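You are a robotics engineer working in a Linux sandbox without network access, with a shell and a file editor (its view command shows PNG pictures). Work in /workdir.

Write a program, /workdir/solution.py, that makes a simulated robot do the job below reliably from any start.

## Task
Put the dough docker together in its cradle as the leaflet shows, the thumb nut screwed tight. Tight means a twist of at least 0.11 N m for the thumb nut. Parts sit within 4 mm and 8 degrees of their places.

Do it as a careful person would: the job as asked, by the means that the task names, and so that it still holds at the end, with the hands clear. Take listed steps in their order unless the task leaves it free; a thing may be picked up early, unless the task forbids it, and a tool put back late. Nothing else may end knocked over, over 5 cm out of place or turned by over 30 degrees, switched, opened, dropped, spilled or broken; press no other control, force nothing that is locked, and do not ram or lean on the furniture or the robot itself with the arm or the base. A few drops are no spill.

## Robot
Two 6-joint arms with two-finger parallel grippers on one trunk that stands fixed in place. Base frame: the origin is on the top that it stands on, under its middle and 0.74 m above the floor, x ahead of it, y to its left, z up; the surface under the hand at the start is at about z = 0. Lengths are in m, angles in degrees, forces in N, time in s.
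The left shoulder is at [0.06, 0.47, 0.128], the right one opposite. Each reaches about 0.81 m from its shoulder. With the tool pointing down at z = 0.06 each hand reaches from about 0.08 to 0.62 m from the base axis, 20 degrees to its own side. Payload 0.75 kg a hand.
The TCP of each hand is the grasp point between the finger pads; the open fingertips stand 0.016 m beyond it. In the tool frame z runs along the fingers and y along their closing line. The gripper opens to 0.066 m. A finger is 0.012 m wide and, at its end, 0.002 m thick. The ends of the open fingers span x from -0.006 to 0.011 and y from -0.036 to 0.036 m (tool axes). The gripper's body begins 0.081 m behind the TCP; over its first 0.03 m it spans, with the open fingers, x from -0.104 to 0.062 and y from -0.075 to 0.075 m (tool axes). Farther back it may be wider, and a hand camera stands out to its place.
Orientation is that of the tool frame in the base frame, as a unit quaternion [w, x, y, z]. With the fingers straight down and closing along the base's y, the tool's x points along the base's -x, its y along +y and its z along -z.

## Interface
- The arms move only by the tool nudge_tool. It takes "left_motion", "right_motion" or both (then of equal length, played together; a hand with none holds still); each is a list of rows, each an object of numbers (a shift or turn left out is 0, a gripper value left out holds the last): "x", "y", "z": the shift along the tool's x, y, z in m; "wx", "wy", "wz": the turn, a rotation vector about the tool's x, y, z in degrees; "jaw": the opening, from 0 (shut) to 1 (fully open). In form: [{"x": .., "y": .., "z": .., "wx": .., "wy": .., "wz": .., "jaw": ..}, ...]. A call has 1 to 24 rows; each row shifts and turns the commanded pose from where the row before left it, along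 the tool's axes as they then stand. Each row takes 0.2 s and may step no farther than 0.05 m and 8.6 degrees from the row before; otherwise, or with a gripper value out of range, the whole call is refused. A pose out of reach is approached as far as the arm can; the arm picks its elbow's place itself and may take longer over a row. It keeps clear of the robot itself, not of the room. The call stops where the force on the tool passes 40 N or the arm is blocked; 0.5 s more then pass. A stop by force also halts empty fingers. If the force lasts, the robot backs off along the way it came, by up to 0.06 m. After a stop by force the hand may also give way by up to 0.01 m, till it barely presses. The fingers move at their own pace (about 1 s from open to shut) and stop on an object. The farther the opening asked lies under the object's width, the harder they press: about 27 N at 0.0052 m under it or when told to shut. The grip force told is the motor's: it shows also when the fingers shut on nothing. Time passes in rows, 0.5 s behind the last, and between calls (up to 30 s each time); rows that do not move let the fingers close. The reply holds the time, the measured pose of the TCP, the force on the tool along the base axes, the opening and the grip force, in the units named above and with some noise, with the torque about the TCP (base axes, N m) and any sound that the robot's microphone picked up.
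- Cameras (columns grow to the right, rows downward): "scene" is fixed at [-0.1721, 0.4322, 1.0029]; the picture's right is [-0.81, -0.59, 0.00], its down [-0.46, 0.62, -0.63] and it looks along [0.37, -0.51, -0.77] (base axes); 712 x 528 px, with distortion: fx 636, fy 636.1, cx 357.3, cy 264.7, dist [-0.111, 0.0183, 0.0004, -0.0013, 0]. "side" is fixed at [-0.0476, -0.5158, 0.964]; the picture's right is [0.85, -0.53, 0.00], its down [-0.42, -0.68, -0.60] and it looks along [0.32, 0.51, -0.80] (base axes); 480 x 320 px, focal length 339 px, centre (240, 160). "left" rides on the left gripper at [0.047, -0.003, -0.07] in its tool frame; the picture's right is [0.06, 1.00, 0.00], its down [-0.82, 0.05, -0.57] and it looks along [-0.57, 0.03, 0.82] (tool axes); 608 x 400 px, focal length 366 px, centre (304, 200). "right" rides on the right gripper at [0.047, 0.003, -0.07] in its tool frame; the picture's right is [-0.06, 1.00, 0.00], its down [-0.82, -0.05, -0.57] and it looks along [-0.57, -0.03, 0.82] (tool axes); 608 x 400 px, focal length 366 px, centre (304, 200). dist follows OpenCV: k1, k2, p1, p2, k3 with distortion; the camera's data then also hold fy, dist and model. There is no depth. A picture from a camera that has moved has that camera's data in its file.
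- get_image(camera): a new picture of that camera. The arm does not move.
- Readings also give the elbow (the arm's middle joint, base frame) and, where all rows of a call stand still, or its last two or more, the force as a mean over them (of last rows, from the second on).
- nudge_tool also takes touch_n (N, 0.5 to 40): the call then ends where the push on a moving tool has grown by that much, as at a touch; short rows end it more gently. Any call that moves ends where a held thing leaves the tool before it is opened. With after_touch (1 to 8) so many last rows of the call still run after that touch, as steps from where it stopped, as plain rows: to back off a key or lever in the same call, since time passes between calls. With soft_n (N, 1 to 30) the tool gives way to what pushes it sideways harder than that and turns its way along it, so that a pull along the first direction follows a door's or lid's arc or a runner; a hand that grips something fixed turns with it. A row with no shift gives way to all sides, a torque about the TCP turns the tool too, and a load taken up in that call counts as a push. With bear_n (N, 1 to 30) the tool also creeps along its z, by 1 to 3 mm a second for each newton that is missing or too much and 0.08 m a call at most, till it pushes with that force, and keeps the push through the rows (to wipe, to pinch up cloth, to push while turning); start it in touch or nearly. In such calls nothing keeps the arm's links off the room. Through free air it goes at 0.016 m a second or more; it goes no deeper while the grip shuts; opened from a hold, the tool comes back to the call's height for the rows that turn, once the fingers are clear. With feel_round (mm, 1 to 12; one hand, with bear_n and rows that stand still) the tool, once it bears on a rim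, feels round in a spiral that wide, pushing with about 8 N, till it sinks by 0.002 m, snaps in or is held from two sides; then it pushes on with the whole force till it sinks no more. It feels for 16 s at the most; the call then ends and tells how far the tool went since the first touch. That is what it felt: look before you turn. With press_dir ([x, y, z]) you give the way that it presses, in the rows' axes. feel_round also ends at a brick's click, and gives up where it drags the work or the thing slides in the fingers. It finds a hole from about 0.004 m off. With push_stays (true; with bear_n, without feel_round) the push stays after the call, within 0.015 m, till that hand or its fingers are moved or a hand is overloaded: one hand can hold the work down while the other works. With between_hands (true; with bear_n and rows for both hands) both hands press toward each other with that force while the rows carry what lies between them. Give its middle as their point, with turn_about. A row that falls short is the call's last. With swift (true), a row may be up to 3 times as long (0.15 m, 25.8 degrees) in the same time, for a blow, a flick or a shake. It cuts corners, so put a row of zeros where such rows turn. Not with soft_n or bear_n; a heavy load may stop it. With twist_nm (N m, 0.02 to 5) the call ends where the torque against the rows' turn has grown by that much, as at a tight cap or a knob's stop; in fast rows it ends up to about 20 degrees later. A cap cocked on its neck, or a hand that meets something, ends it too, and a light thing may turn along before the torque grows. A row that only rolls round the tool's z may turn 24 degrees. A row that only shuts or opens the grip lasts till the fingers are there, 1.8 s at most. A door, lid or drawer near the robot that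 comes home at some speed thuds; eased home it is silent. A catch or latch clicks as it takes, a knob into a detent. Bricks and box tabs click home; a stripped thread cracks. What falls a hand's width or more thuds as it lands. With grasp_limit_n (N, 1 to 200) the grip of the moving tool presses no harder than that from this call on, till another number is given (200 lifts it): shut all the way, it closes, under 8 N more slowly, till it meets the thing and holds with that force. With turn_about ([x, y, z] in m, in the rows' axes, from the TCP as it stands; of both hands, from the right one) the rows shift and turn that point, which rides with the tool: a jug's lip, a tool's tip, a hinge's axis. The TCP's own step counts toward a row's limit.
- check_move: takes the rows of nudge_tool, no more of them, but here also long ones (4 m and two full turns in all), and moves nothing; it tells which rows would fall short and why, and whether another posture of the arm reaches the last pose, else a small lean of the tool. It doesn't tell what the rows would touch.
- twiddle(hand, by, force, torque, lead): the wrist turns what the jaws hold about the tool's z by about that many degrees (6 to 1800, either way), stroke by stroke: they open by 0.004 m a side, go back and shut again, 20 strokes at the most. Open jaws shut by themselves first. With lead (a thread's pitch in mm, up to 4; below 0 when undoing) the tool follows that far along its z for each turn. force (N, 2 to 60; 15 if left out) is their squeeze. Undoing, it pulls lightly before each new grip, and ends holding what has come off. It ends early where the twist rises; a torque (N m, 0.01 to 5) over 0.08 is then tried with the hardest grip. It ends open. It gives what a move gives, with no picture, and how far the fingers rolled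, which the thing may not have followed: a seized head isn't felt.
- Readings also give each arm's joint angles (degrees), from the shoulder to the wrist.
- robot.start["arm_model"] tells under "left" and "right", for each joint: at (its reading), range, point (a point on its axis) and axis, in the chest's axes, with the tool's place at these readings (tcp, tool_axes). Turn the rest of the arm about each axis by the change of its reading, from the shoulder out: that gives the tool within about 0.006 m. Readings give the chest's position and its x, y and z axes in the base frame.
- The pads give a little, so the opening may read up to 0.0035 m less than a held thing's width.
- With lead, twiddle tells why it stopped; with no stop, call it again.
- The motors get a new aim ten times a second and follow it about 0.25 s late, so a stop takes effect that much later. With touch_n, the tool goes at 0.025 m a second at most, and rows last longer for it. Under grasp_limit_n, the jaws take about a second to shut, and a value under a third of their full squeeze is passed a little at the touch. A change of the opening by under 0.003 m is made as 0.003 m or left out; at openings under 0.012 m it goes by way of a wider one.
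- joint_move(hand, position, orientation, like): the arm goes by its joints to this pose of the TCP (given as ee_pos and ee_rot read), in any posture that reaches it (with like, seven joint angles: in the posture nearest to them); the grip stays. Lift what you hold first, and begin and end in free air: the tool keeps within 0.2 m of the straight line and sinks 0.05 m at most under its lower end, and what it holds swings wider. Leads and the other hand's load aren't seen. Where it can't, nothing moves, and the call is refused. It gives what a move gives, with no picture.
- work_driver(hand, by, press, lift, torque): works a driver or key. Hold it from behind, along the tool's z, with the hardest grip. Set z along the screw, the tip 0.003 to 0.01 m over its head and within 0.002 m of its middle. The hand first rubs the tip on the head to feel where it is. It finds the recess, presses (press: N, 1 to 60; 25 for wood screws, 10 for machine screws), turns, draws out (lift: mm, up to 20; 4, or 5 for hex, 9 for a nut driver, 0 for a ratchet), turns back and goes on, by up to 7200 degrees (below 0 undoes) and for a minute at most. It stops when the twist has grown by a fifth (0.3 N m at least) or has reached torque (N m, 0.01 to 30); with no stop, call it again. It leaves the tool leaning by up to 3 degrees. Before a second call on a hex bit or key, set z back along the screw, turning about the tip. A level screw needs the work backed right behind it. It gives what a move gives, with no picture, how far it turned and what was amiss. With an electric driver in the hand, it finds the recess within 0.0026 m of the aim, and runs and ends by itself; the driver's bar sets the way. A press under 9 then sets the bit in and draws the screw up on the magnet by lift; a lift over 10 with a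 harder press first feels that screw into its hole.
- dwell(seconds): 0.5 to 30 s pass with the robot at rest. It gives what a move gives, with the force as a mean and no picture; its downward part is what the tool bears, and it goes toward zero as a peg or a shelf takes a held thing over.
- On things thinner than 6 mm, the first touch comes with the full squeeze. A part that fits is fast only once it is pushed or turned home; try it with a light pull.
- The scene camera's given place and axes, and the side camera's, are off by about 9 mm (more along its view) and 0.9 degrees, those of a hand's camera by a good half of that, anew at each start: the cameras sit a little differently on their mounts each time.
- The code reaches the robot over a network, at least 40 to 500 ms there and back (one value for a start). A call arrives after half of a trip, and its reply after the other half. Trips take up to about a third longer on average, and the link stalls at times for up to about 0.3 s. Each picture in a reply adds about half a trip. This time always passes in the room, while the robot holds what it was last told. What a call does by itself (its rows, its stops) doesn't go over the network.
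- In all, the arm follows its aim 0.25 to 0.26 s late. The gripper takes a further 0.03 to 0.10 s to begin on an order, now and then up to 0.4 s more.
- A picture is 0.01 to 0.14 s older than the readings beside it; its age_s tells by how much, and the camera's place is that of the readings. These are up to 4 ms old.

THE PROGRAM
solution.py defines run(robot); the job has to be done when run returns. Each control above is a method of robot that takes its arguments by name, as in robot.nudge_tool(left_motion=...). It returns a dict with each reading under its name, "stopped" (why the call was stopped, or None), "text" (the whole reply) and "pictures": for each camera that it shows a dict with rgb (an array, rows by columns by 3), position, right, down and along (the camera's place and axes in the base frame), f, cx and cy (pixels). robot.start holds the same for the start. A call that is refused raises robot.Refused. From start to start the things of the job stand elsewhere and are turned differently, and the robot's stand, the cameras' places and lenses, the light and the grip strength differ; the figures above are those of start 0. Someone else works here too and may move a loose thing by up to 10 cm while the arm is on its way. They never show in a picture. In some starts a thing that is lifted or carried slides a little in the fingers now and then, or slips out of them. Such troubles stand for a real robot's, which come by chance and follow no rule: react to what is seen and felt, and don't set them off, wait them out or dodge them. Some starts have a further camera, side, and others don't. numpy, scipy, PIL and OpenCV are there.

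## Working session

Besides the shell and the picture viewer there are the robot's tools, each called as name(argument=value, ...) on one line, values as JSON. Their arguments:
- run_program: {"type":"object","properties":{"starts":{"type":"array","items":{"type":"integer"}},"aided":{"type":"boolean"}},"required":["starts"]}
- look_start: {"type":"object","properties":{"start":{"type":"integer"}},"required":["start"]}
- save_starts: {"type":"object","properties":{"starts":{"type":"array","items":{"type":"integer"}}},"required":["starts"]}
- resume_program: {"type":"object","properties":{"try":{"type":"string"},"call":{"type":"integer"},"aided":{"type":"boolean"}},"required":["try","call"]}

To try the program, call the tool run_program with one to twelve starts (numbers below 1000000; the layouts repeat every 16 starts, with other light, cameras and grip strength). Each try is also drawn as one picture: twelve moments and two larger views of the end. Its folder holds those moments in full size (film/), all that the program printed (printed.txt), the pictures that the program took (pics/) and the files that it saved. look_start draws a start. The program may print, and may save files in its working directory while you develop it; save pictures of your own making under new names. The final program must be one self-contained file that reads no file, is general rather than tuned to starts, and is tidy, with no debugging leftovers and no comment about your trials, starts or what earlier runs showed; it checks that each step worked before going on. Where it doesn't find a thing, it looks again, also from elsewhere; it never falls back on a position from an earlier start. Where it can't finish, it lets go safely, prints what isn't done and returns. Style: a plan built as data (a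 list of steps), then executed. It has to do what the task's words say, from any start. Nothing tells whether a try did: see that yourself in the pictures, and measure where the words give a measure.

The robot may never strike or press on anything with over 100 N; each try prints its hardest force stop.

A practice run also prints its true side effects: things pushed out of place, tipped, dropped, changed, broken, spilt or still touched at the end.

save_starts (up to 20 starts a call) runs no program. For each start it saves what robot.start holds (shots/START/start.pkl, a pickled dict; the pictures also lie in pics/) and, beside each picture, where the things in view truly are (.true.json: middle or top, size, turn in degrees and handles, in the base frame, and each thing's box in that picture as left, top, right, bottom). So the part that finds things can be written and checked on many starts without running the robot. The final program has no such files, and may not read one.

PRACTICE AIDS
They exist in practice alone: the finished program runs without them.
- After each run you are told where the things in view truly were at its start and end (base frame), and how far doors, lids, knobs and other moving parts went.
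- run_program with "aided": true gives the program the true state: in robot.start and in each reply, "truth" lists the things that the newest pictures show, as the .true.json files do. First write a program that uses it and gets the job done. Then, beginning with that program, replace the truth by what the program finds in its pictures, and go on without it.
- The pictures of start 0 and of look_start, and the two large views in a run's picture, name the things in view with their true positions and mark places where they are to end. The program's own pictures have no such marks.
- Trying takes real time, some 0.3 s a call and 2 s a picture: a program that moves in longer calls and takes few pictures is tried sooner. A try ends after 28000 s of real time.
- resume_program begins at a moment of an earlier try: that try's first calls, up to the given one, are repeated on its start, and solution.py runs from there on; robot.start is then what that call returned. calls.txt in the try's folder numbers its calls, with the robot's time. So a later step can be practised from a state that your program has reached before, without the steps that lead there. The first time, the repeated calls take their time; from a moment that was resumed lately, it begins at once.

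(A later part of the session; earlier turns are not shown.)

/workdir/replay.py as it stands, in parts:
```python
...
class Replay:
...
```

View /workdir/runs/014_start19/film.png

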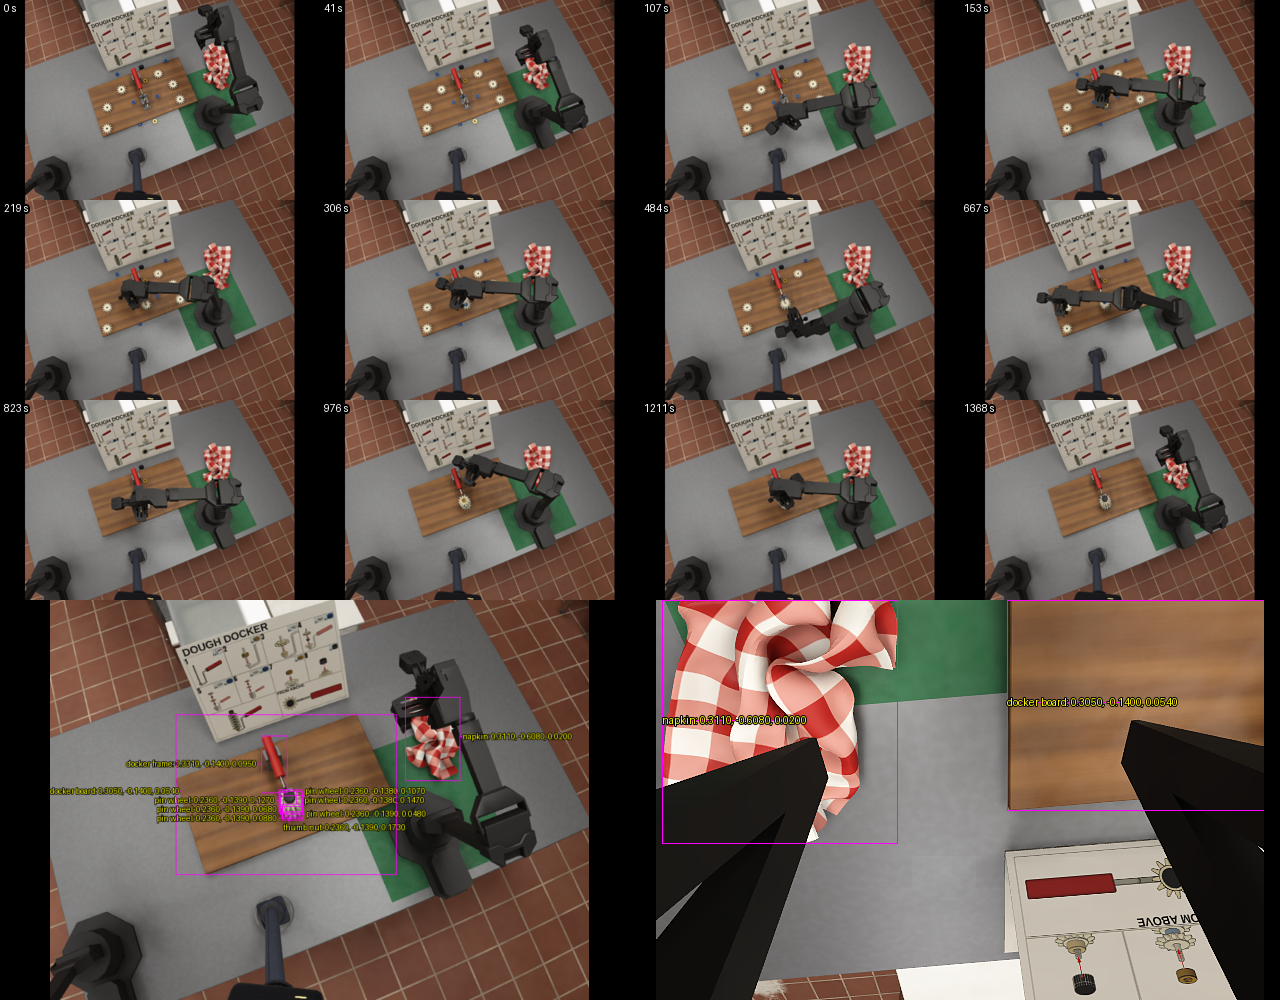

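```bash
cd /workdir && f(){ awk -v a=$2 -v b=$3 '$1>=a && $1<=b' runs/014_start$1/log.txt | cut -c1-170; echo ---; }; f 18 392 415; f 18 630 700; f 18 760 815
```

```text
 396   691s sight right [336.1 1.1 19.4] q 0.904 [-0.0 -0.0] err[-0.9 0.1 0.4] tilt 180 yaw -61.0 cost 0.012 lean 0
 398   694s sight right [336.2 0.7 19.5] q 0.898 [0.0 -0.0] err[-0.8 -0.3 0.5] tilt 180 yaw -61.0 cost 0.013 lean 0
 401   698s settle [-0.8 0.1 -0.0] 3
 402   700s   line [0.5 2.0 4.2] F [-0.8 -1.1 1.8]
 402   700s TROUBLE the fingers do not get down round the spacer
 402   700s RECOVER [([0.381, -0.091, 0.095], 2)]
 404   702s === THREAD 9 spacer
 406   705s sight right [337.6 0.8 19.5] q 0.909 [0.0 0.0] err[0.6 -0.2 0.5] tilt 180 yaw -61.0 cost 0.141 lean 0
 408   708s sight right [337.6 0.6 19.5] q 0.887 [0.0 0.0] err[0.6 -0.4 0.5] tilt 180 yaw -61.0 cost 0.170 lean 0
 410   711s settle [0.6 -0.4 0.1] 2
 411   713s   line [-1.2 -2.9 -2.1] F [-1.0 -3.5 -0.4]
 414   716s settle [0.2 -0.4 0.1] 3
---
 633  1103s sight left [498.4 27.2 23.7] q 0.800 [0.0 0.0] err[-0.6 0.2 0.7] tilt 0 yaw 151.0 cost 3.041 lean 15
 635  1105s sight left [498.3 27.0 23.7] q 0.796 [0.0 0.0] err[-0.7 -0.0 0.7] tilt 0 yaw 151.0 cost 2.962 lean 15
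 639  1110s settle [0.1 0.6 0.1] 4
 640  1112s   line [0.1 0.5 4.4] F [-1.0 0.7 -0.2]
 640  1112s TROUBLE the fingers do not get down round the nut
 640  1112s RECOVER [([0.381, -0.091, 0.095], 2)]
 642  1114s === start_nut
 645  1122s sight left [499.7 26.0 25.7] q 0.742 [-0.0 0.0] err[0.7 -1.0 2.7] tilt 0 yaw 151.0 cost 3.446 lean 15
 647  1124s sight left [499.9 26.1 25.2] q 0.846 [-0.0 0.0] err[0.9 -0.9 2.2] tilt 0 yaw 151.0 cost 3.458 lean 15
 649  1127s settle [-1.0 0.2 1.4] 2
 650  1129s   line [-0.8 -1.0 2.7] F [-1.2 0.5 -0.2]
 653  1133s settle [-1.5 0.6 1.2] 3
 655  1135s   line [-2.2 1.2 -5.0] F [-1.0 0.8 -1.5]
 656  1135s held [1.1 0.0 9.2] [-15.8 -0.3] q 0.960 w 26.900
 659  1146s held [1.2 0.1 9.1] [-16.1 -0.5] q 0.938 w 26.900
 660  1148s   line [-0.8 3.2 -2.5] F [-0.4 0.6 -0.5]
 661  1149s   line [0.9 1.6 0.7] F [-0.1 0.9 0.1]
 663  1152s   line [0.3 -0.0 -2.4] F [0.1 -1.2 -0.6]
 664  1152s laid [338.9 2.5 22.5] 1
 670  1173s sight right [339.7 1.4 23.3] q 0.856 [0.0 -0.0] err[0.7 -0.6 0.3] tilt 0 yaw 13.0 cost 0.119 lean 0
 672  1175s sight right [340.0 1.4 23.4] q 0.878 [-0.0 0.0] err[1.0 -0.6 0.4] tilt 0 yaw 13.0 cost 0.237 lean 0
 673  1176s settle [0.4 0.7 -0.4] 1
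 674  1178s   line [0.2 0.4 0.2] F [1.3 2.8 -0.8]
 674  1178s settle [-0.3 -0.2 -0.2] 0
 676  1181s   line [-0.2 -1.0 -3.6] F [3.5 3.7 -0.3]
 677  1181s held [-1.3 -0.3 10.9] [3.0 1.2] q 0.946 w 27.000
 683  1192s held [-1.1 -0.2 10.9] [1.3 0.1] q 0.983 w 27.000
 683  1192s tip [285.7 -95.3 174.7] q 0.712 0.977 [0.77, 0.52, 0.82] off [3.0 -5.7] [([0.381, -0.091, 0.095], 2)]
 686  1197s settle [0.1 0.7 0.4] 2
 687  1197s held [-1.0 -0.2 10.8] [1.7 0.3] q 0.950 w 27.000
 688  1198s   line [0.9 -0.4 2.2] F [0.1 0.1 0.6]
 689  1200s   line [0.8 0.6 5.1] F [1.5 2.5 5.5]
 689  1200s TROUBLE the nut does not go down the axle
 690  1201s RECOVER [([0.381, -0.091, 0.095], 2)]
 691  1202s === start_nut
 697  1211s held [-1.1 -0.3 10.9] [1.0 -0.2] q 0.974 w 27.000
 697  1211s tip [285.9 -95.0 175.8] q 0.741 1.000 [0.83, 0.73, 0.65] off [3.2 -5.4] [([0.381, -0.091, 0.095], 2)]
 700  1215s settle [0.3 0.3 -0.5] 2
---
 764  1349s on_stack [285.6 -89.2 174.8] 0.897 2 err[0.6 3.8 0.8] tilt 1 yaw -94.0 [([0.38, -0.091, 0.095], 1)]
 765  1351s settle [-0.3 0.6 -0.2] 1
 768  1357s STOPPED stopped in row 15 (right hand): the torque grew by the amount asked; the commanded pose is now the measured one
 768  1357s TROUBLE the right arm stopped: stopped in row 15 (right hand): the torque grew by the amount asked; the commanded pose is now the measured one
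 774  1363s twist 0.063
 779  1368s twist 0.170
 784  1373s twist 0.093
 789  1378s twist 0.243
 794  1384s on_stack [283.4 -83.6 173.9] 0.893 0 err[-2.6 -0.6 0.9] tilt 2 yaw 104.0 [([0.381, -0.089, 0.095], 2)]
 794  1384s === stand_frame
 796  1385s on_stack [283.6 -83.8 173.9] 0.878 0 err[-2.4 -0.8 0.9] tilt 2 yaw 104.0 [([0.381, -0.089, 0.095], 2)]
 800  1394s on_stack [287.9 -79.0 176.2] 0.814 -1 err[1.9 4.0 3.2] tilt 2 yaw 104.0 [([0.381, -0.089, 0.095], 2)]
 803  1399s settle [-0.1 -0.8 1.3] 3
 811  1413s on_stack [283.3 -88.3 174.5] 0.899 0 err[-2.7 -1.3 1.5] tilt 1 yaw 105.0 [([0.381, -0.089, 0.095], 1)]
 815  1423s END cpu 63 s pictures 186
---
```

```bash
cd /workdir && f(){ awk -v a=$2 -v b=$3 '$1>=a && $1<=b' runs/014_start$1/log.txt | cut -c1-170; echo ---; }; f 19 30 44; f 19 462 520; f 19 550 650; f 27 615 640
```

```text
  36    76s survey foot [227.8 -142.1 0.0] yaw 0.042 q 0.565 [([0.331, -0.14, 0.095], 0)]
  36    76s left [1.1 -0.2 0.2 -3.7 2.4 -2.3] [0.7 2.9 0.1] [0.0 -0.1 -0.1] [1.7 3.7 -3.5]
  36    76s right [-0.7 -0.1 -0.0 2.0 2.4 0.2] [-0.7 -2.9 -0.2] [-0.5 -0.2 0.0] [-6.6 -3.3 15.4]
  36    76s loose w(367,-43)0.97 s(273,-81)0.95 s(470,-48)0.94 s(441,-341)0.93 w(186,100)0.97 w(296,64)0.97 s(151,-61)0.87 b(145,-133)0.81 w(195,-329)0.99 s(258,-216)0.98
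  36    76s === THREAD 1 bush
  40   100s TROUBLE the bush is not where it was
  40   100s RECOVER [([0.331, -0.14, 0.095], 0)]
  40   100s === THREAD 1 bush
  43   112s sight right [132.8 -153.8 6.8] q 0.829 [-0.0 -0.0] err[-8.2 -1.8 1.8] tilt 0 yaw 64.0 cost 0.266 lean 0
---
 466   802s held [3.7 -0.0 12.2] [5.3 -0.2] q 0.869 w 54.000
 466   802s tip [226.5 -134.2 175.6] q 0.890 1.000 [0.91, 0.86, 0.91] off [-0.1 7.7] [([0.33, -0.138, 0.095], 3)]
 470   808s settle [-0.1 0.5 0.7] 3
 471   808s held [3.7 -0.0 12.1] [5.5 -0.1] q 0.869 w 54.000
 472   810s   line [-0.1 1.5 1.8] F [-0.6 0.3 2.2]
 473   812s   line [-0.3 1.7 6.3] F [-1.7 -2.2 5.6]
 473   812s TROUBLE the wheel does not go down the axle
 474   813s RECOVER [([0.33, -0.138, 0.095], 3)]
 475   814s === THREAD 12 wheel
 481   823s held [3.7 -0.0 12.2] [5.5 -0.1] q 0.856 w 54.000
 481   823s tip [226.3 -134.0 175.8] q 0.881 0.963 [0.92, 0.79, 0.93] off [-0.2 7.8] [([0.33, -0.138, 0.095], 3)]
 485   829s settle [-0.3 0.1 -1.6] 3
 486   829s held [3.7 -0.0 12.3] [5.3 0.1] q 0.862 w 54.000
 487   830s   line [0.6 1.2 3.9] F [-0.4 -0.3 0.1]
 488   832s   line [-0.5 -0.3 3.3] F [-1.2 -0.5 0.3]
 489   834s   line [-0.1 0.3 -0.2] F [0.2 0.8 1.5]
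 490   835s   line [-0.2 0.0 0.6] F [0.1 1.0 -0.3]
 491   837s   line [-0.6 -0.3 -0.0] F [0.2 0.4 -0.3]
 496   842s on_stack [226.4 -135.2 147.9] 0.807 0 err[-8.6 -2.2 0.9] tilt 3 yaw -30.0 [([0.33, -0.138, 0.095], 3)]
 496   842s === THREAD 13 bush
 499   850s sight right [365.6 -186.9 20.5] q 0.854 [-0.0 -0.0] err[-8.4 -2.9 1.5] tilt 0 yaw -49.0 cost 2.319 lean 5
 501   853s sight right [365.8 -186.7 19.9] q 0.851 [0.0 0.0] err[-8.2 -2.7 0.9] tilt 0 yaw -49.0 cost 2.750 lean 5
 504   858s settle [0.7 0.1 0.6] 3
 505   860s   line [0.0 -0.8 0.8] F [-1.1 -0.4 -0.8]
 505   860s settle [0.7 -0.2 -0.8] 0
 507   862s TROUBLE the fingers did not close on the bush
 507   862s RECOVER [([0.33, -0.138, 0.095], 3)]
 509   864s === THREAD 13 bush
 512   882s sight right [369.2 -176.2 18.6] q 0.849 [0.0 0.0] err[-7.8 -2.2 -0.4] tilt 0 yaw -56.0 cost 4.316 lean 30
 514   886s sight right [369.3 -176.2 18.5] q 0.861 [-0.0 0.0] err[-7.7 -2.2 -0.5] tilt 0 yaw -56.0 cost 4.395 lean 30
 515   891s settle [-0.2 0.2 0.4] 1
 516   893s   line [1.2 -0.1 0.2] F [0.8 0.4 0.1]
 516   893s settle [0.0 1.2 -0.2] 0
 518   896s   line [0.3 -0.2 0.4] F [-0.2 -1.3 -0.2]
 519   896s held [2.8 0.1 13.8] [-28.7 -0.1] q 0.826 w 23.000
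---
 550   943s   line [-0.4 -0.1 0.8] F [0.1 0.4 -1.2]
 551   945s   line [-0.4 0.1 0.3] F [0.0 -0.7 -0.4]
 552   946s   line [-0.4 0.0 0.8] F [-0.8 -1.2 -0.3]
 557   953s on_stack [226.0 -134.6 156.9] 0.775 -0 err[-8.0 -2.6 -0.1] tilt 3 yaw 14.0 [([0.33, -0.138, 0.095], 3)]
 557   953s === start_nut
 561   963s TROUBLE the nut is not where it was
 561   963s RECOVER [([0.33, -0.138, 0.095], 3)]
 561   963s === start_nut
 561   963s SEARCH nut
 571   986s TROUBLE the nut is not where it was
 571   986s RECOVER [([0.33, -0.138, 0.095], 3)]
 571   986s === start_nut
 571   986s SEARCH nut
 581  1010s TROUBLE the nut is not where it was
 581  1010s RECOVER [([0.33, -0.138, 0.095], 3)]
 581  1010s === start_nut
 581  1010s SEARCH nut
 591  1032s TROUBLE the nut is not where it was
 591  1032s RECOVER [([0.33, -0.138, 0.095], 3)]
 630  1116s === start_nut
 634  1130s sight right [457.6 -194.0 15.3] q 0.792 [-57.3 -1.4] err[-7.4 -2.0 1.3] tilt 90 yaw 91.0 cost 4.955 lean 6
 636  1134s sight right [457.9 -193.8 15.6] q 0.825 [-57.3 -0.0] err[-7.1 -1.8 1.6] tilt 90 yaw 91.0 cost 4.809 lean 7
 639  1139s settle [0.6 -0.6 -0.5] 3
 640  1140s   line [0.1 -1.0 -0.2] F [-0.2 -0.5 -0.1]
 640  1140s settle [0.2 1.0 0.2] 0
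 642  1143s   line [2.3 0.3 -1.4] F [1.8 0.9 -0.7]
 643  1143s held [-0.9 0.1 10.4] [-57.0 0.8] q 0.895 w 26.800
 646  1155s held [-1.2 0.0 10.7] [-56.8 1.2] q 0.913 w 26.800
 647  1157s   line [-2.3 0.2 -0.0] F [-1.6 -0.6 -0.3]
 648  1159s   line [1.0 0.7 0.3] F [0.4 0.7 0.1]
 650  1162s   line [0.7 0.2 0.2] F [-0.5 0.0 -0.3]
---
 615  1063s   line [0.8 -0.8 2.1] F [-0.2 -0.8 2.7]
 616  1064s   line [0.2 -0.2 -2.3] F [0.4 -0.7 0.9]
 617  1066s   line [0.0 -0.2 -2.8] F [-0.2 -1.7 0.8]
 618  1067s   line [-0.1 -0.5 -1.2] F [-0.4 0.0 1.0]
 623  1074s on_stack [285.7 5.5 158.4] 0.788 3 err[0.7 2.5 1.4] tilt 3 yaw 163.0 [([0.38, 0.009, 0.095], 3)]
 623  1074s === start_nut
 629  1101s TROUBLE the nut is not where it was
 629  1101s RECOVER [([0.38, 0.009, 0.095], 3)]
 629  1101s === start_nut
 635  1117s sight left [362.9 170.2 23.7] q 0.839 [-0.0 -0.0] err[-1.1 2.2 0.7] tilt 0 yaw -106.0 cost 0.037 lean 0
 637  1119s sight left [362.6 170.5 23.5] q 0.870 [0.0 -0.0] err[-1.4 2.5 0.5] tilt 0 yaw -106.0 cost 0.112 lean 0
 638  1121s settle [-0.9 -0.3 0.3] 1
 639  1122s   line [-2.8 0.8 -1.5] F [-0.6 1.1 -0.4]
 640  1124s settle [0.7 -0.3 -0.2] 1
---
```

```bash
cd /workdir && cat snap.py replay.py; cat t45.py; cat t46.py; ls runs/014_start19 runs/014_start19/pics | head -20
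```

```text
"""snap.py run call -> a pickled scene (marks, arms' calibration) to study with the current sources"""
from replay import *
run,call=sys.argv[1],int(sys.argv[2])
G,job,views=state(run,call); sc=job.scene
pp=lambda p:p and dict(kind=p.kind,centre=p.centre,axes=p.axes,quality=p.quality,shown=p.shown)
S=dict(start=job.arms[0].robot.start,board=pp(sc.board),foot=sc.foot,tip=sc.tip,stack=sc.stack,loose=[pp(m.part) for m in sc.loose],
  arms=[{k:(pp(v) if k=='held' else v) for k,v in a.__dict__.items() if k not in('robot','view')} for a in job.arms],
  views={i:{**{k:v for k,v in w.__dict__.items() if k!='arm'},'side':w.arm.side} for i,w in views.items() if i>call-40})
pickle.dump(S,open('%s/snap%d.pkl'%(run,call),'wb'))
"""replay a recorded run through its own solution.py (or another file)"""
import glob,os,pickle,sys,io,cv2,numpy as np
class Done(BaseException): pass
class Replay:
    replay=True
    class Refused(Exception): pass
    def __init__(s,run,until=10**9):
        s.run,s.until=run,until; s.L=pickle.load(open(run+'/log.pkl','rb')); s.i=0; s.start=s.L[0][2]
        files=sorted((f for f in glob.glob(run+'/pics/*.png') if not os.path.basename(f).startswith('000_')),key=lambda f:int(os.path.basename(f).split('_')[0]))
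        s.files=dict(zip([i for i,(n,_,r) in enumerate(s.L) if i and r.get('pictures')],files))
    def picture(s,i):
        r=s.L[i][2]; return {**r,'pictures':{c:{**p,'rgb':cv2.imread(s.files[i])[...,::-1]} for c,p in r['pictures'].items()}}
    def __getattr__(s,name):
        def call(**k):
            if s.i+1>min(s.until,len(s.L)-1): raise Done
            s.i+=1; n,_,r=s.L[s.i]
            assert n==name,(s.i,n,name)
            if 'refused' in r: raise s.Refused(r['refused'])
            return s.picture(s.i)
        return call
def state(run,until,source=None,quiet=True):
    """the namespace and the Job as they were just before call until+1"""
    G={'__name__':'sol'}; import types; mod=types.ModuleType('sol'); sys.modules['sol']=mod; G=mod.__dict__
    exec(compile(open(source or run+'/solution.py').read(),'solution.py','exec'),G)
    G['_F']=io.StringIO() if quiet else sys.stdout; jobs=[]; init=G['Job'].__init__
    G['Job'].__init__=lambda s,r:(init(s,r),jobs.append(s))[0]
    views={}; look=G['Arm'].look; rb=Replay(run,until)
    def lk(s):
        v=look(s); views[rb.i]=v; return v
    G['Arm'].look=lk
    try: G['run'](rb)
    except Done: pass
    return G,jobs[0],views
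"""views at which a part was missed: t45.py run call..."""
from replay import *
import types,io,copy
def collect(run):
    mod=types.ModuleType('sol'); sys.modules['sol']=mod; G=mod.__dict__
    last=max([int(l.split()[0]) for l in open(run+'/log.txt') if 'not where it was' in l]+[0])
    exec(compile(open(run+'/solution.py').read(),'solution.py','exec'),G); G['_F']=io.StringIO(); out=[]; rb=Replay(run,last); f=G['Job'].sight; d=G['Scene'].detect; keep={}
    pp=lambda p:dict(kind=p.kind,centre=p.centre.copy(),axes=p.axes,quality=p.quality,shown=p.shown)
    def det(s,view,known=()):
        r=d(s,view,known); keep.update(view={k:v for k,v in view.__dict__.items() if k!='arm'},found=[pp(p) for p in r]); return r
    G['Scene'].detect=det
    def sight(s,arm,mark,g):
        before=pp(mark.part)
        try: return f(s,arm,mark,g)
        except G['Trouble'] as e:
            if 'not where' in str(e): out.append(dict(keep,call=rb.i,run=run,part=before,truth=G['_R'].truth))
            raise
    G['Job'].sight=sight
    try: G['run'](rb)
    except Done: pass
    pickle.dump(out,open(run+'/missed.pkl','wb')); return run,len(out)
from multiprocessing import Pool
print(Pool(2,maxtasksperchild=1).map(collect,[r for p in sys.argv[1:] for r in sorted(glob.glob(p)) if not os.path.exists(r+'/missed.pkl')],1))
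from lib import *
ims=[]
for f in sorted(glob.glob(sys.argv[1]+'/missed.pkl')):
    for d in pickle.load(open(f,'rb')):
        v=View.__new__(View); v.__dict__.update(d['view']); p=Part(**d['part']); g=fit([v],p,(1,1,0.003))
        T=[t for t in d['truth'] if KIND.get(t['name'])==p.kind]; t=min(T,key=lambda t:norm(t['centre']-p.centre)) if T else None
        print(d['run'][5:],d['call'],p.kind,p.centre,p.normal.round(2),'refit q%.2f shown %.2f'%(g.quality,g.shown),has_its_colour(v,g),t and (t['centre'],t['tilt']))
        p.quality=0; ims.append(draw(v,[p]+[Part(**x) for x in d['found']])); cv2.putText(ims[-1],d['run'][5:]+' %d'%d['call'],(5,390),0,0.7,(0,255,255),2)
sheet(ims,4,s=0.7)
runs/014_start19:
calls.txt
film
film.png
log.pkl
log.txt
pics
printed.txt
solution.py

runs/014_start19/pics:
000_left.json
000_left.png
000_right.json
000_right.png
000_scene.json
000_scene.png
000_side.json
000_side.png
009_left.json
```

```bash
cd /workdir && export OMP_NUM_THREADS=1 OPENBLAS_NUM_THREADS=1 && time python t45.py 'runs/014_*' && python t46.py 'runs/014_*'
```

```text
thread part 8, a wheel: the wheel is not where it was
thread part 12, a wheel: the wheel is not where it was
thread part 9, a spacer: the spacer is not where it was
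thread part 1, a bush: the bush is not where it was
thread part 7, a spacer: the spacer is not where it was
thread part 12, a wheel: the wheel does not go down the axle
thread part 13, a bush: the fingers did not close on the bush
start the thumb nut: the nut is not where it was
start the thumb nut: the nut is not where it was
start the thumb nut: the nut is not where it was
start the thumb nut: the nut is not where it was
thread part 1, a bush: the bush is not where it was
thread part 8, a wheel: the wheel is not where it was
thread part 1, a bush: the right arm stopped: stopped in row 12 (right hand): the held thing left the tool; the commanded pose is now the measured one
thread part 1, a bush: the bush is not where it was
thread part 6, a wheel: the wheel is not where it was
thread part 11, a spacer: the spacer is not where it was
thread part 4, a wheel: the wheel is not where it was
start the thumb nut: the nut is not where it was
[('runs/014_start17', 1), ('runs/014_start18', 1), ('runs/014_start19', 6), ('runs/014_start20', 1), ('runs/014_start23', 2), ('runs/014_start24', 1), ('runs/014_start25', 1), ('runs/014_start26', 1), ('runs/014_start27', 2), ('runs/014_start28', 0), ('runs/014_start29', 0), ('runs/014_start30', 0)]
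014_start17 573 wheel [ 0.2325 -0.3223  0.0175] [ 0.   -0.57  0.82] refit q0.21 shown 1.00 False ([0.23, -0.349, 0.005], 0)
014_start18 305 wheel [0.3014 0.0251 0.019 ] [-0. -0.  1.] refit q0.10 shown 0.91 False ([0.353, -0.031, 0.019], 0)
014_start19 40 bush [ 0.1453 -0.1332  0.0154] [0.12 0.38 0.92] refit q0.37 shown 1.00 False ([0.141, -0.152, 0.005], 0)
014_start19 242 spacer [ 0.1508 -0.0614  0.019 ] [-0.77  0.02  0.64] refit q0.32 shown 1.00 False ([0.153, -0.071, 0.01], 90)
014_start19 561 nut [ 0.4601 -0.1932  0.0063] [1.   0.01 0.  ] refit q0.48 shown 1.00 True ([0.465, -0.192, 0.014], 90)
014_start19 571 nut [ 0.4534 -0.1955  0.0167] [ 1.    0.   -0.01] refit q0.52 shown 1.00 True ([0.465, -0.192, 0.014], 90)
014_start19 581 nut [ 0.4535 -0.1955  0.0167] [ 1.    0.03 -0.  ] refit q0.50 shown 1.00 True ([0.465, -0.192, 0.014], 90)
014_start19 591 nut [ 0.4534 -0.1953  0.0168] [ 1.    0.02 -0.  ] refit q0.48 shown 1.00 True ([0.465, -0.192, 0.014], 90)
014_start20 390 spacer [ 0.426  -0.3239  0.0165] [ 0.02 -0.82  0.57] refit q0.25 shown 1.00 True ([0.433, -0.329, 0.011], 51)
014_start23 42 bush [0.2671 0.0695 0.0189] [ 0. -0.  1.] refit q0.22 shown 1.00 False ([0.239, 0.159, 0.019], 0)
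014_start23 346 wheel [0.2112 0.2356 0.0174] [-0.52  0.    0.85] refit q0.15 shown 0.99 True ([0.194, 0.235, 0.013], 23)
014_start24 88 bush [0.1766 0.0359 0.005 ] [ 0. -0.  1.] refit q0.12 shown 1.00 False ([0.092, 0.082, 0.005], 0)
014_start25 217 wheel [ 0.3575 -0.345   0.0191] [0. 0. 1.] refit q0.19 shown 1.00 False ([0.306, -0.293, 0.019], 0)
014_start26 524 spacer [ 0.4151 -0.3052  0.0191] [0. 0. 1.] refit q0.11 shown 1.00 False ([0.419, -0.333, 0.005], 0)
014_start27 142 wheel [0.4719 0.1198 0.019 ] [0. 0. 1.] refit q0.13 shown 0.98 False ([0.494, 0.196, 0.019], 0)
014_start27 629 nut [ 0.2043 -0.0297  0.0107] [0.83 0.01 0.56] refit q0.23 shown 1.00 True ([0.364, 0.168, 0.023], 0)
real	3m11.447s
user	6m0.973s
sys	0m1.348s
```

View /workdir/v/m.png

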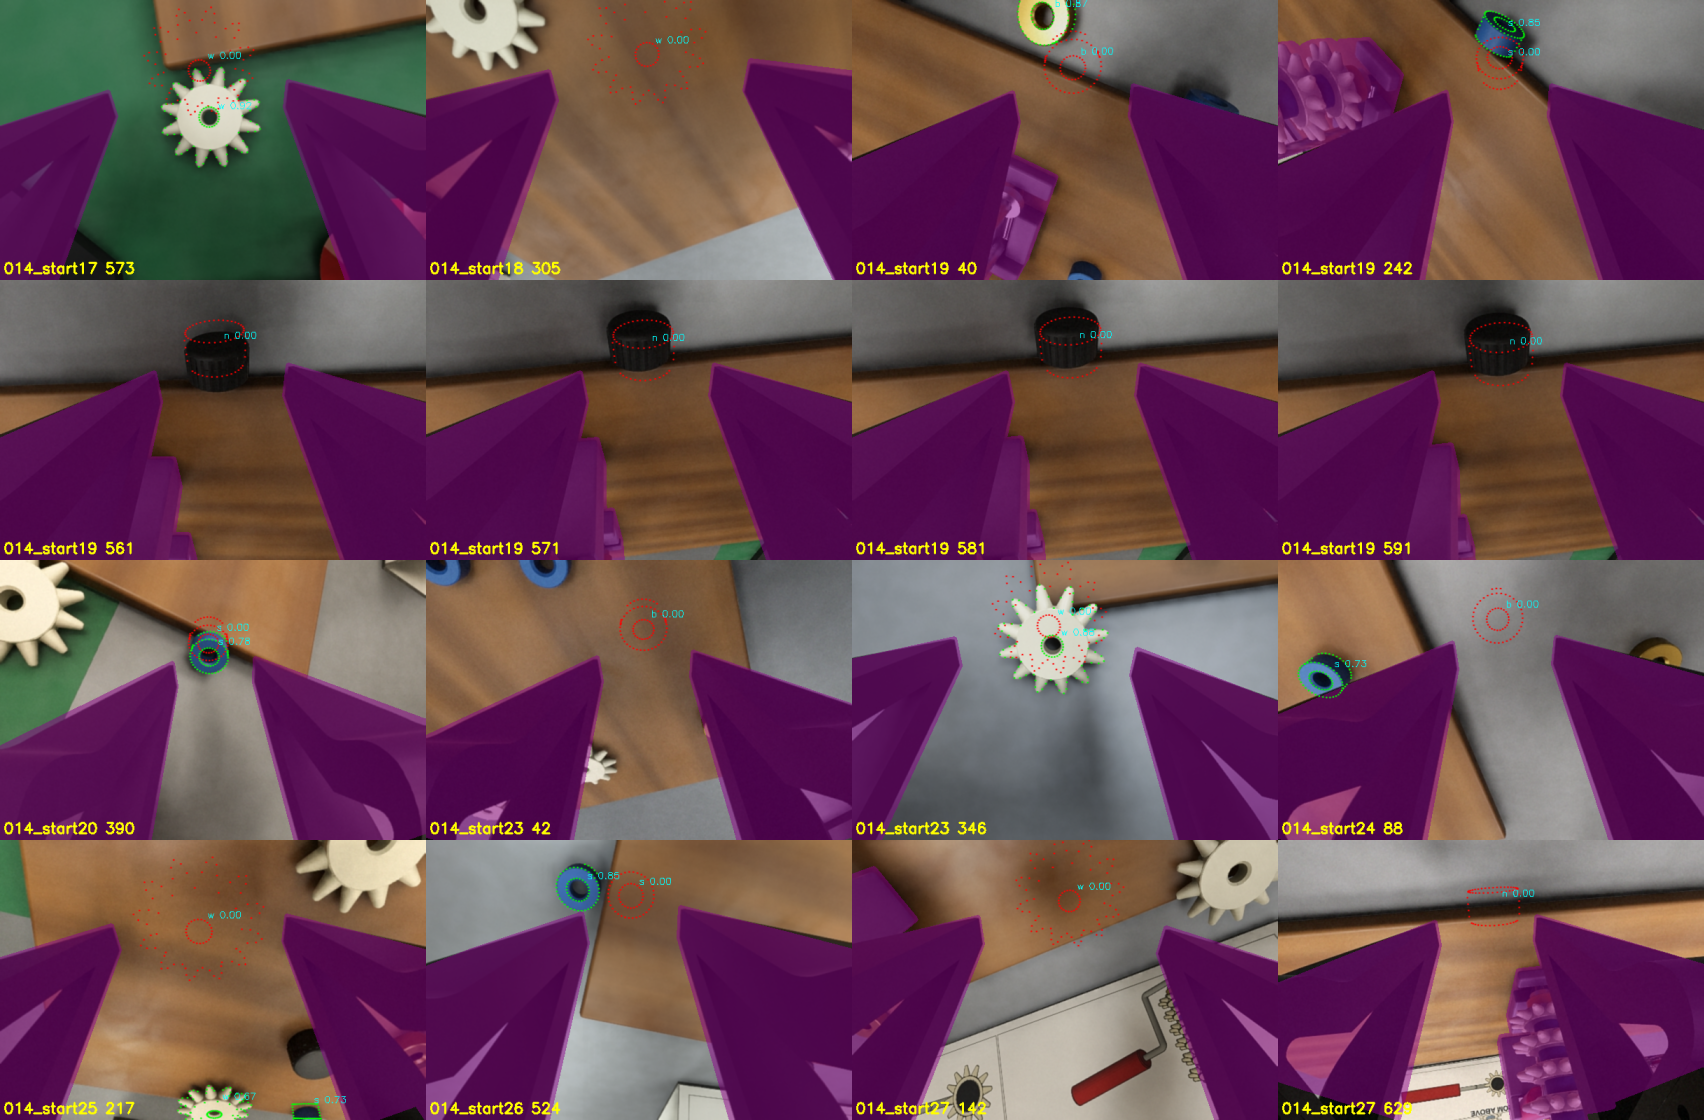

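```bash
cd /workdir && export OMP_NUM_THREADS=1 && cat > t48.py <<'E'
from replay import *
rb=Replay('runs/014_start19')
for i in range(499,510):
    n,k,r=rb.L[i]; print(i,n,r.get('right_ee_pos'),r.get('right_grip_width'),r.get('right_gripper_force'),r.get('right_wrist_force'),[t['centre'] for t in r.get('truth') or [] if t['name']=='end bush'])
ims=[cv2.imread(rb.files[i]) for i in (499,501,509)]
cv2.imwrite('v/m.png',np.hstack(ims))
E
python t48.py; for r in runs/01[34]_*; do echo -n "$r: "; sed -n '/twist/,$p' $r/log.txt | grep on_stack | awk '{printf "%s ",$6}'; echo; done
```

```text
499 get_image None None None None [[0.235, -0.138, 0.038], [0.374, -0.184, 0.019]]
500 nudge_tool [0.3721, -0.1841, 0.0506] 0.0359 0.2 [0.1, 0.9, 0.3] [[0.235, -0.138, 0.038], [0.374, -0.184, 0.019]]
501 get_image None None None None [[0.235, -0.138, 0.038], [0.374, -0.184, 0.019]]
502 nudge_tool [0.3727, -0.1838, 0.046] 0.0359 0.0 [-0.1, -0.4, -0.1] [[0.235, -0.138, 0.038], [0.374, -0.184, 0.019]]
503 nudge_tool [0.373, -0.1809, 0.0459] 0.0359 0.1 [0.9, 0.9, -0.1] [[0.235, -0.138, 0.038], [0.374, -0.184, 0.019]]
504 nudge_tool [0.3717, -0.1831, 0.0457] 0.0359 0.0 [1.1, 0.8, -0.3] [[0.235, -0.138, 0.038], [0.374, -0.184, 0.019]]
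505 nudge_tool [0.3721, -0.182, 0.0332] 0.0359 0.0 [-1.1, -0.4, -0.8] [[0.235, -0.138, 0.038], [0.374, -0.184, 0.019]]
506 nudge_tool [0.3731, -0.1847, 0.0333] 0.0 20.3 [-1.0, -2.6, 0.0] [[0.235, -0.138, 0.038], [0.38, -0.174, 0.019]]
507 nudge_tool [0.3745, -0.1828, 0.0335] 0.0359 0.1 [1.6, 0.3, -0.8] [[0.235, -0.138, 0.038], [0.377, -0.174, 0.019]]
508 nudge_tool [0.3733, -0.1863, 0.0797] 0.0359 0.1 [0.5, -0.3, -0.1] [[0.235, -0.138, 0.038], [0.377, -0.174, 0.019]]
509 get_image None None None None [[0.235, -0.138, 0.038], [0.377, -0.174, 0.019]]
runs/013_start0: 174.6] 174.6] 174.3] 174.3] 
runs/013_start11: 173.6] 173.8] 
runs/013_start12: 174.8] 174.7] 
runs/013_start15: 175.0] 175.2] 
runs/013_start2: 174.8] 174.9] 174.4] 174.8] 174.7] 174.8] 174.4] 
runs/013_start3: 175.5] 175.2] 
runs/013_start5: 175.0] 175.1] 
runs/013_start6: 174.9] 175.0] 
runs/014_start17: 174.8] 174.7] 
runs/014_start18: 173.9] 173.9] 176.2] 174.5] 
runs/014_start19: 175.1] 175.1] 
runs/014_start20: 175.1] 174.8] 
runs/014_start23: 175.3] 175.2] 175.1] 175.5] 
runs/014_start24: 175.1] 175.2] 176.6] 175.2] 
runs/014_start25: 174.8] 175.0] 
runs/014_start26: 174.2] 174.3] 
runs/014_start27: 174.6] 174.8] 
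runs/014_start28: 175.5] 175.7] 175.5] 175.6] 175.5] 175.7] 175.5] 
runs/014_start29: 175.5] 175.2] 
runs/014_start30: 174.8] 174.6] 176.1] 174.7] 176.2] 174.6] 176.1] 
```

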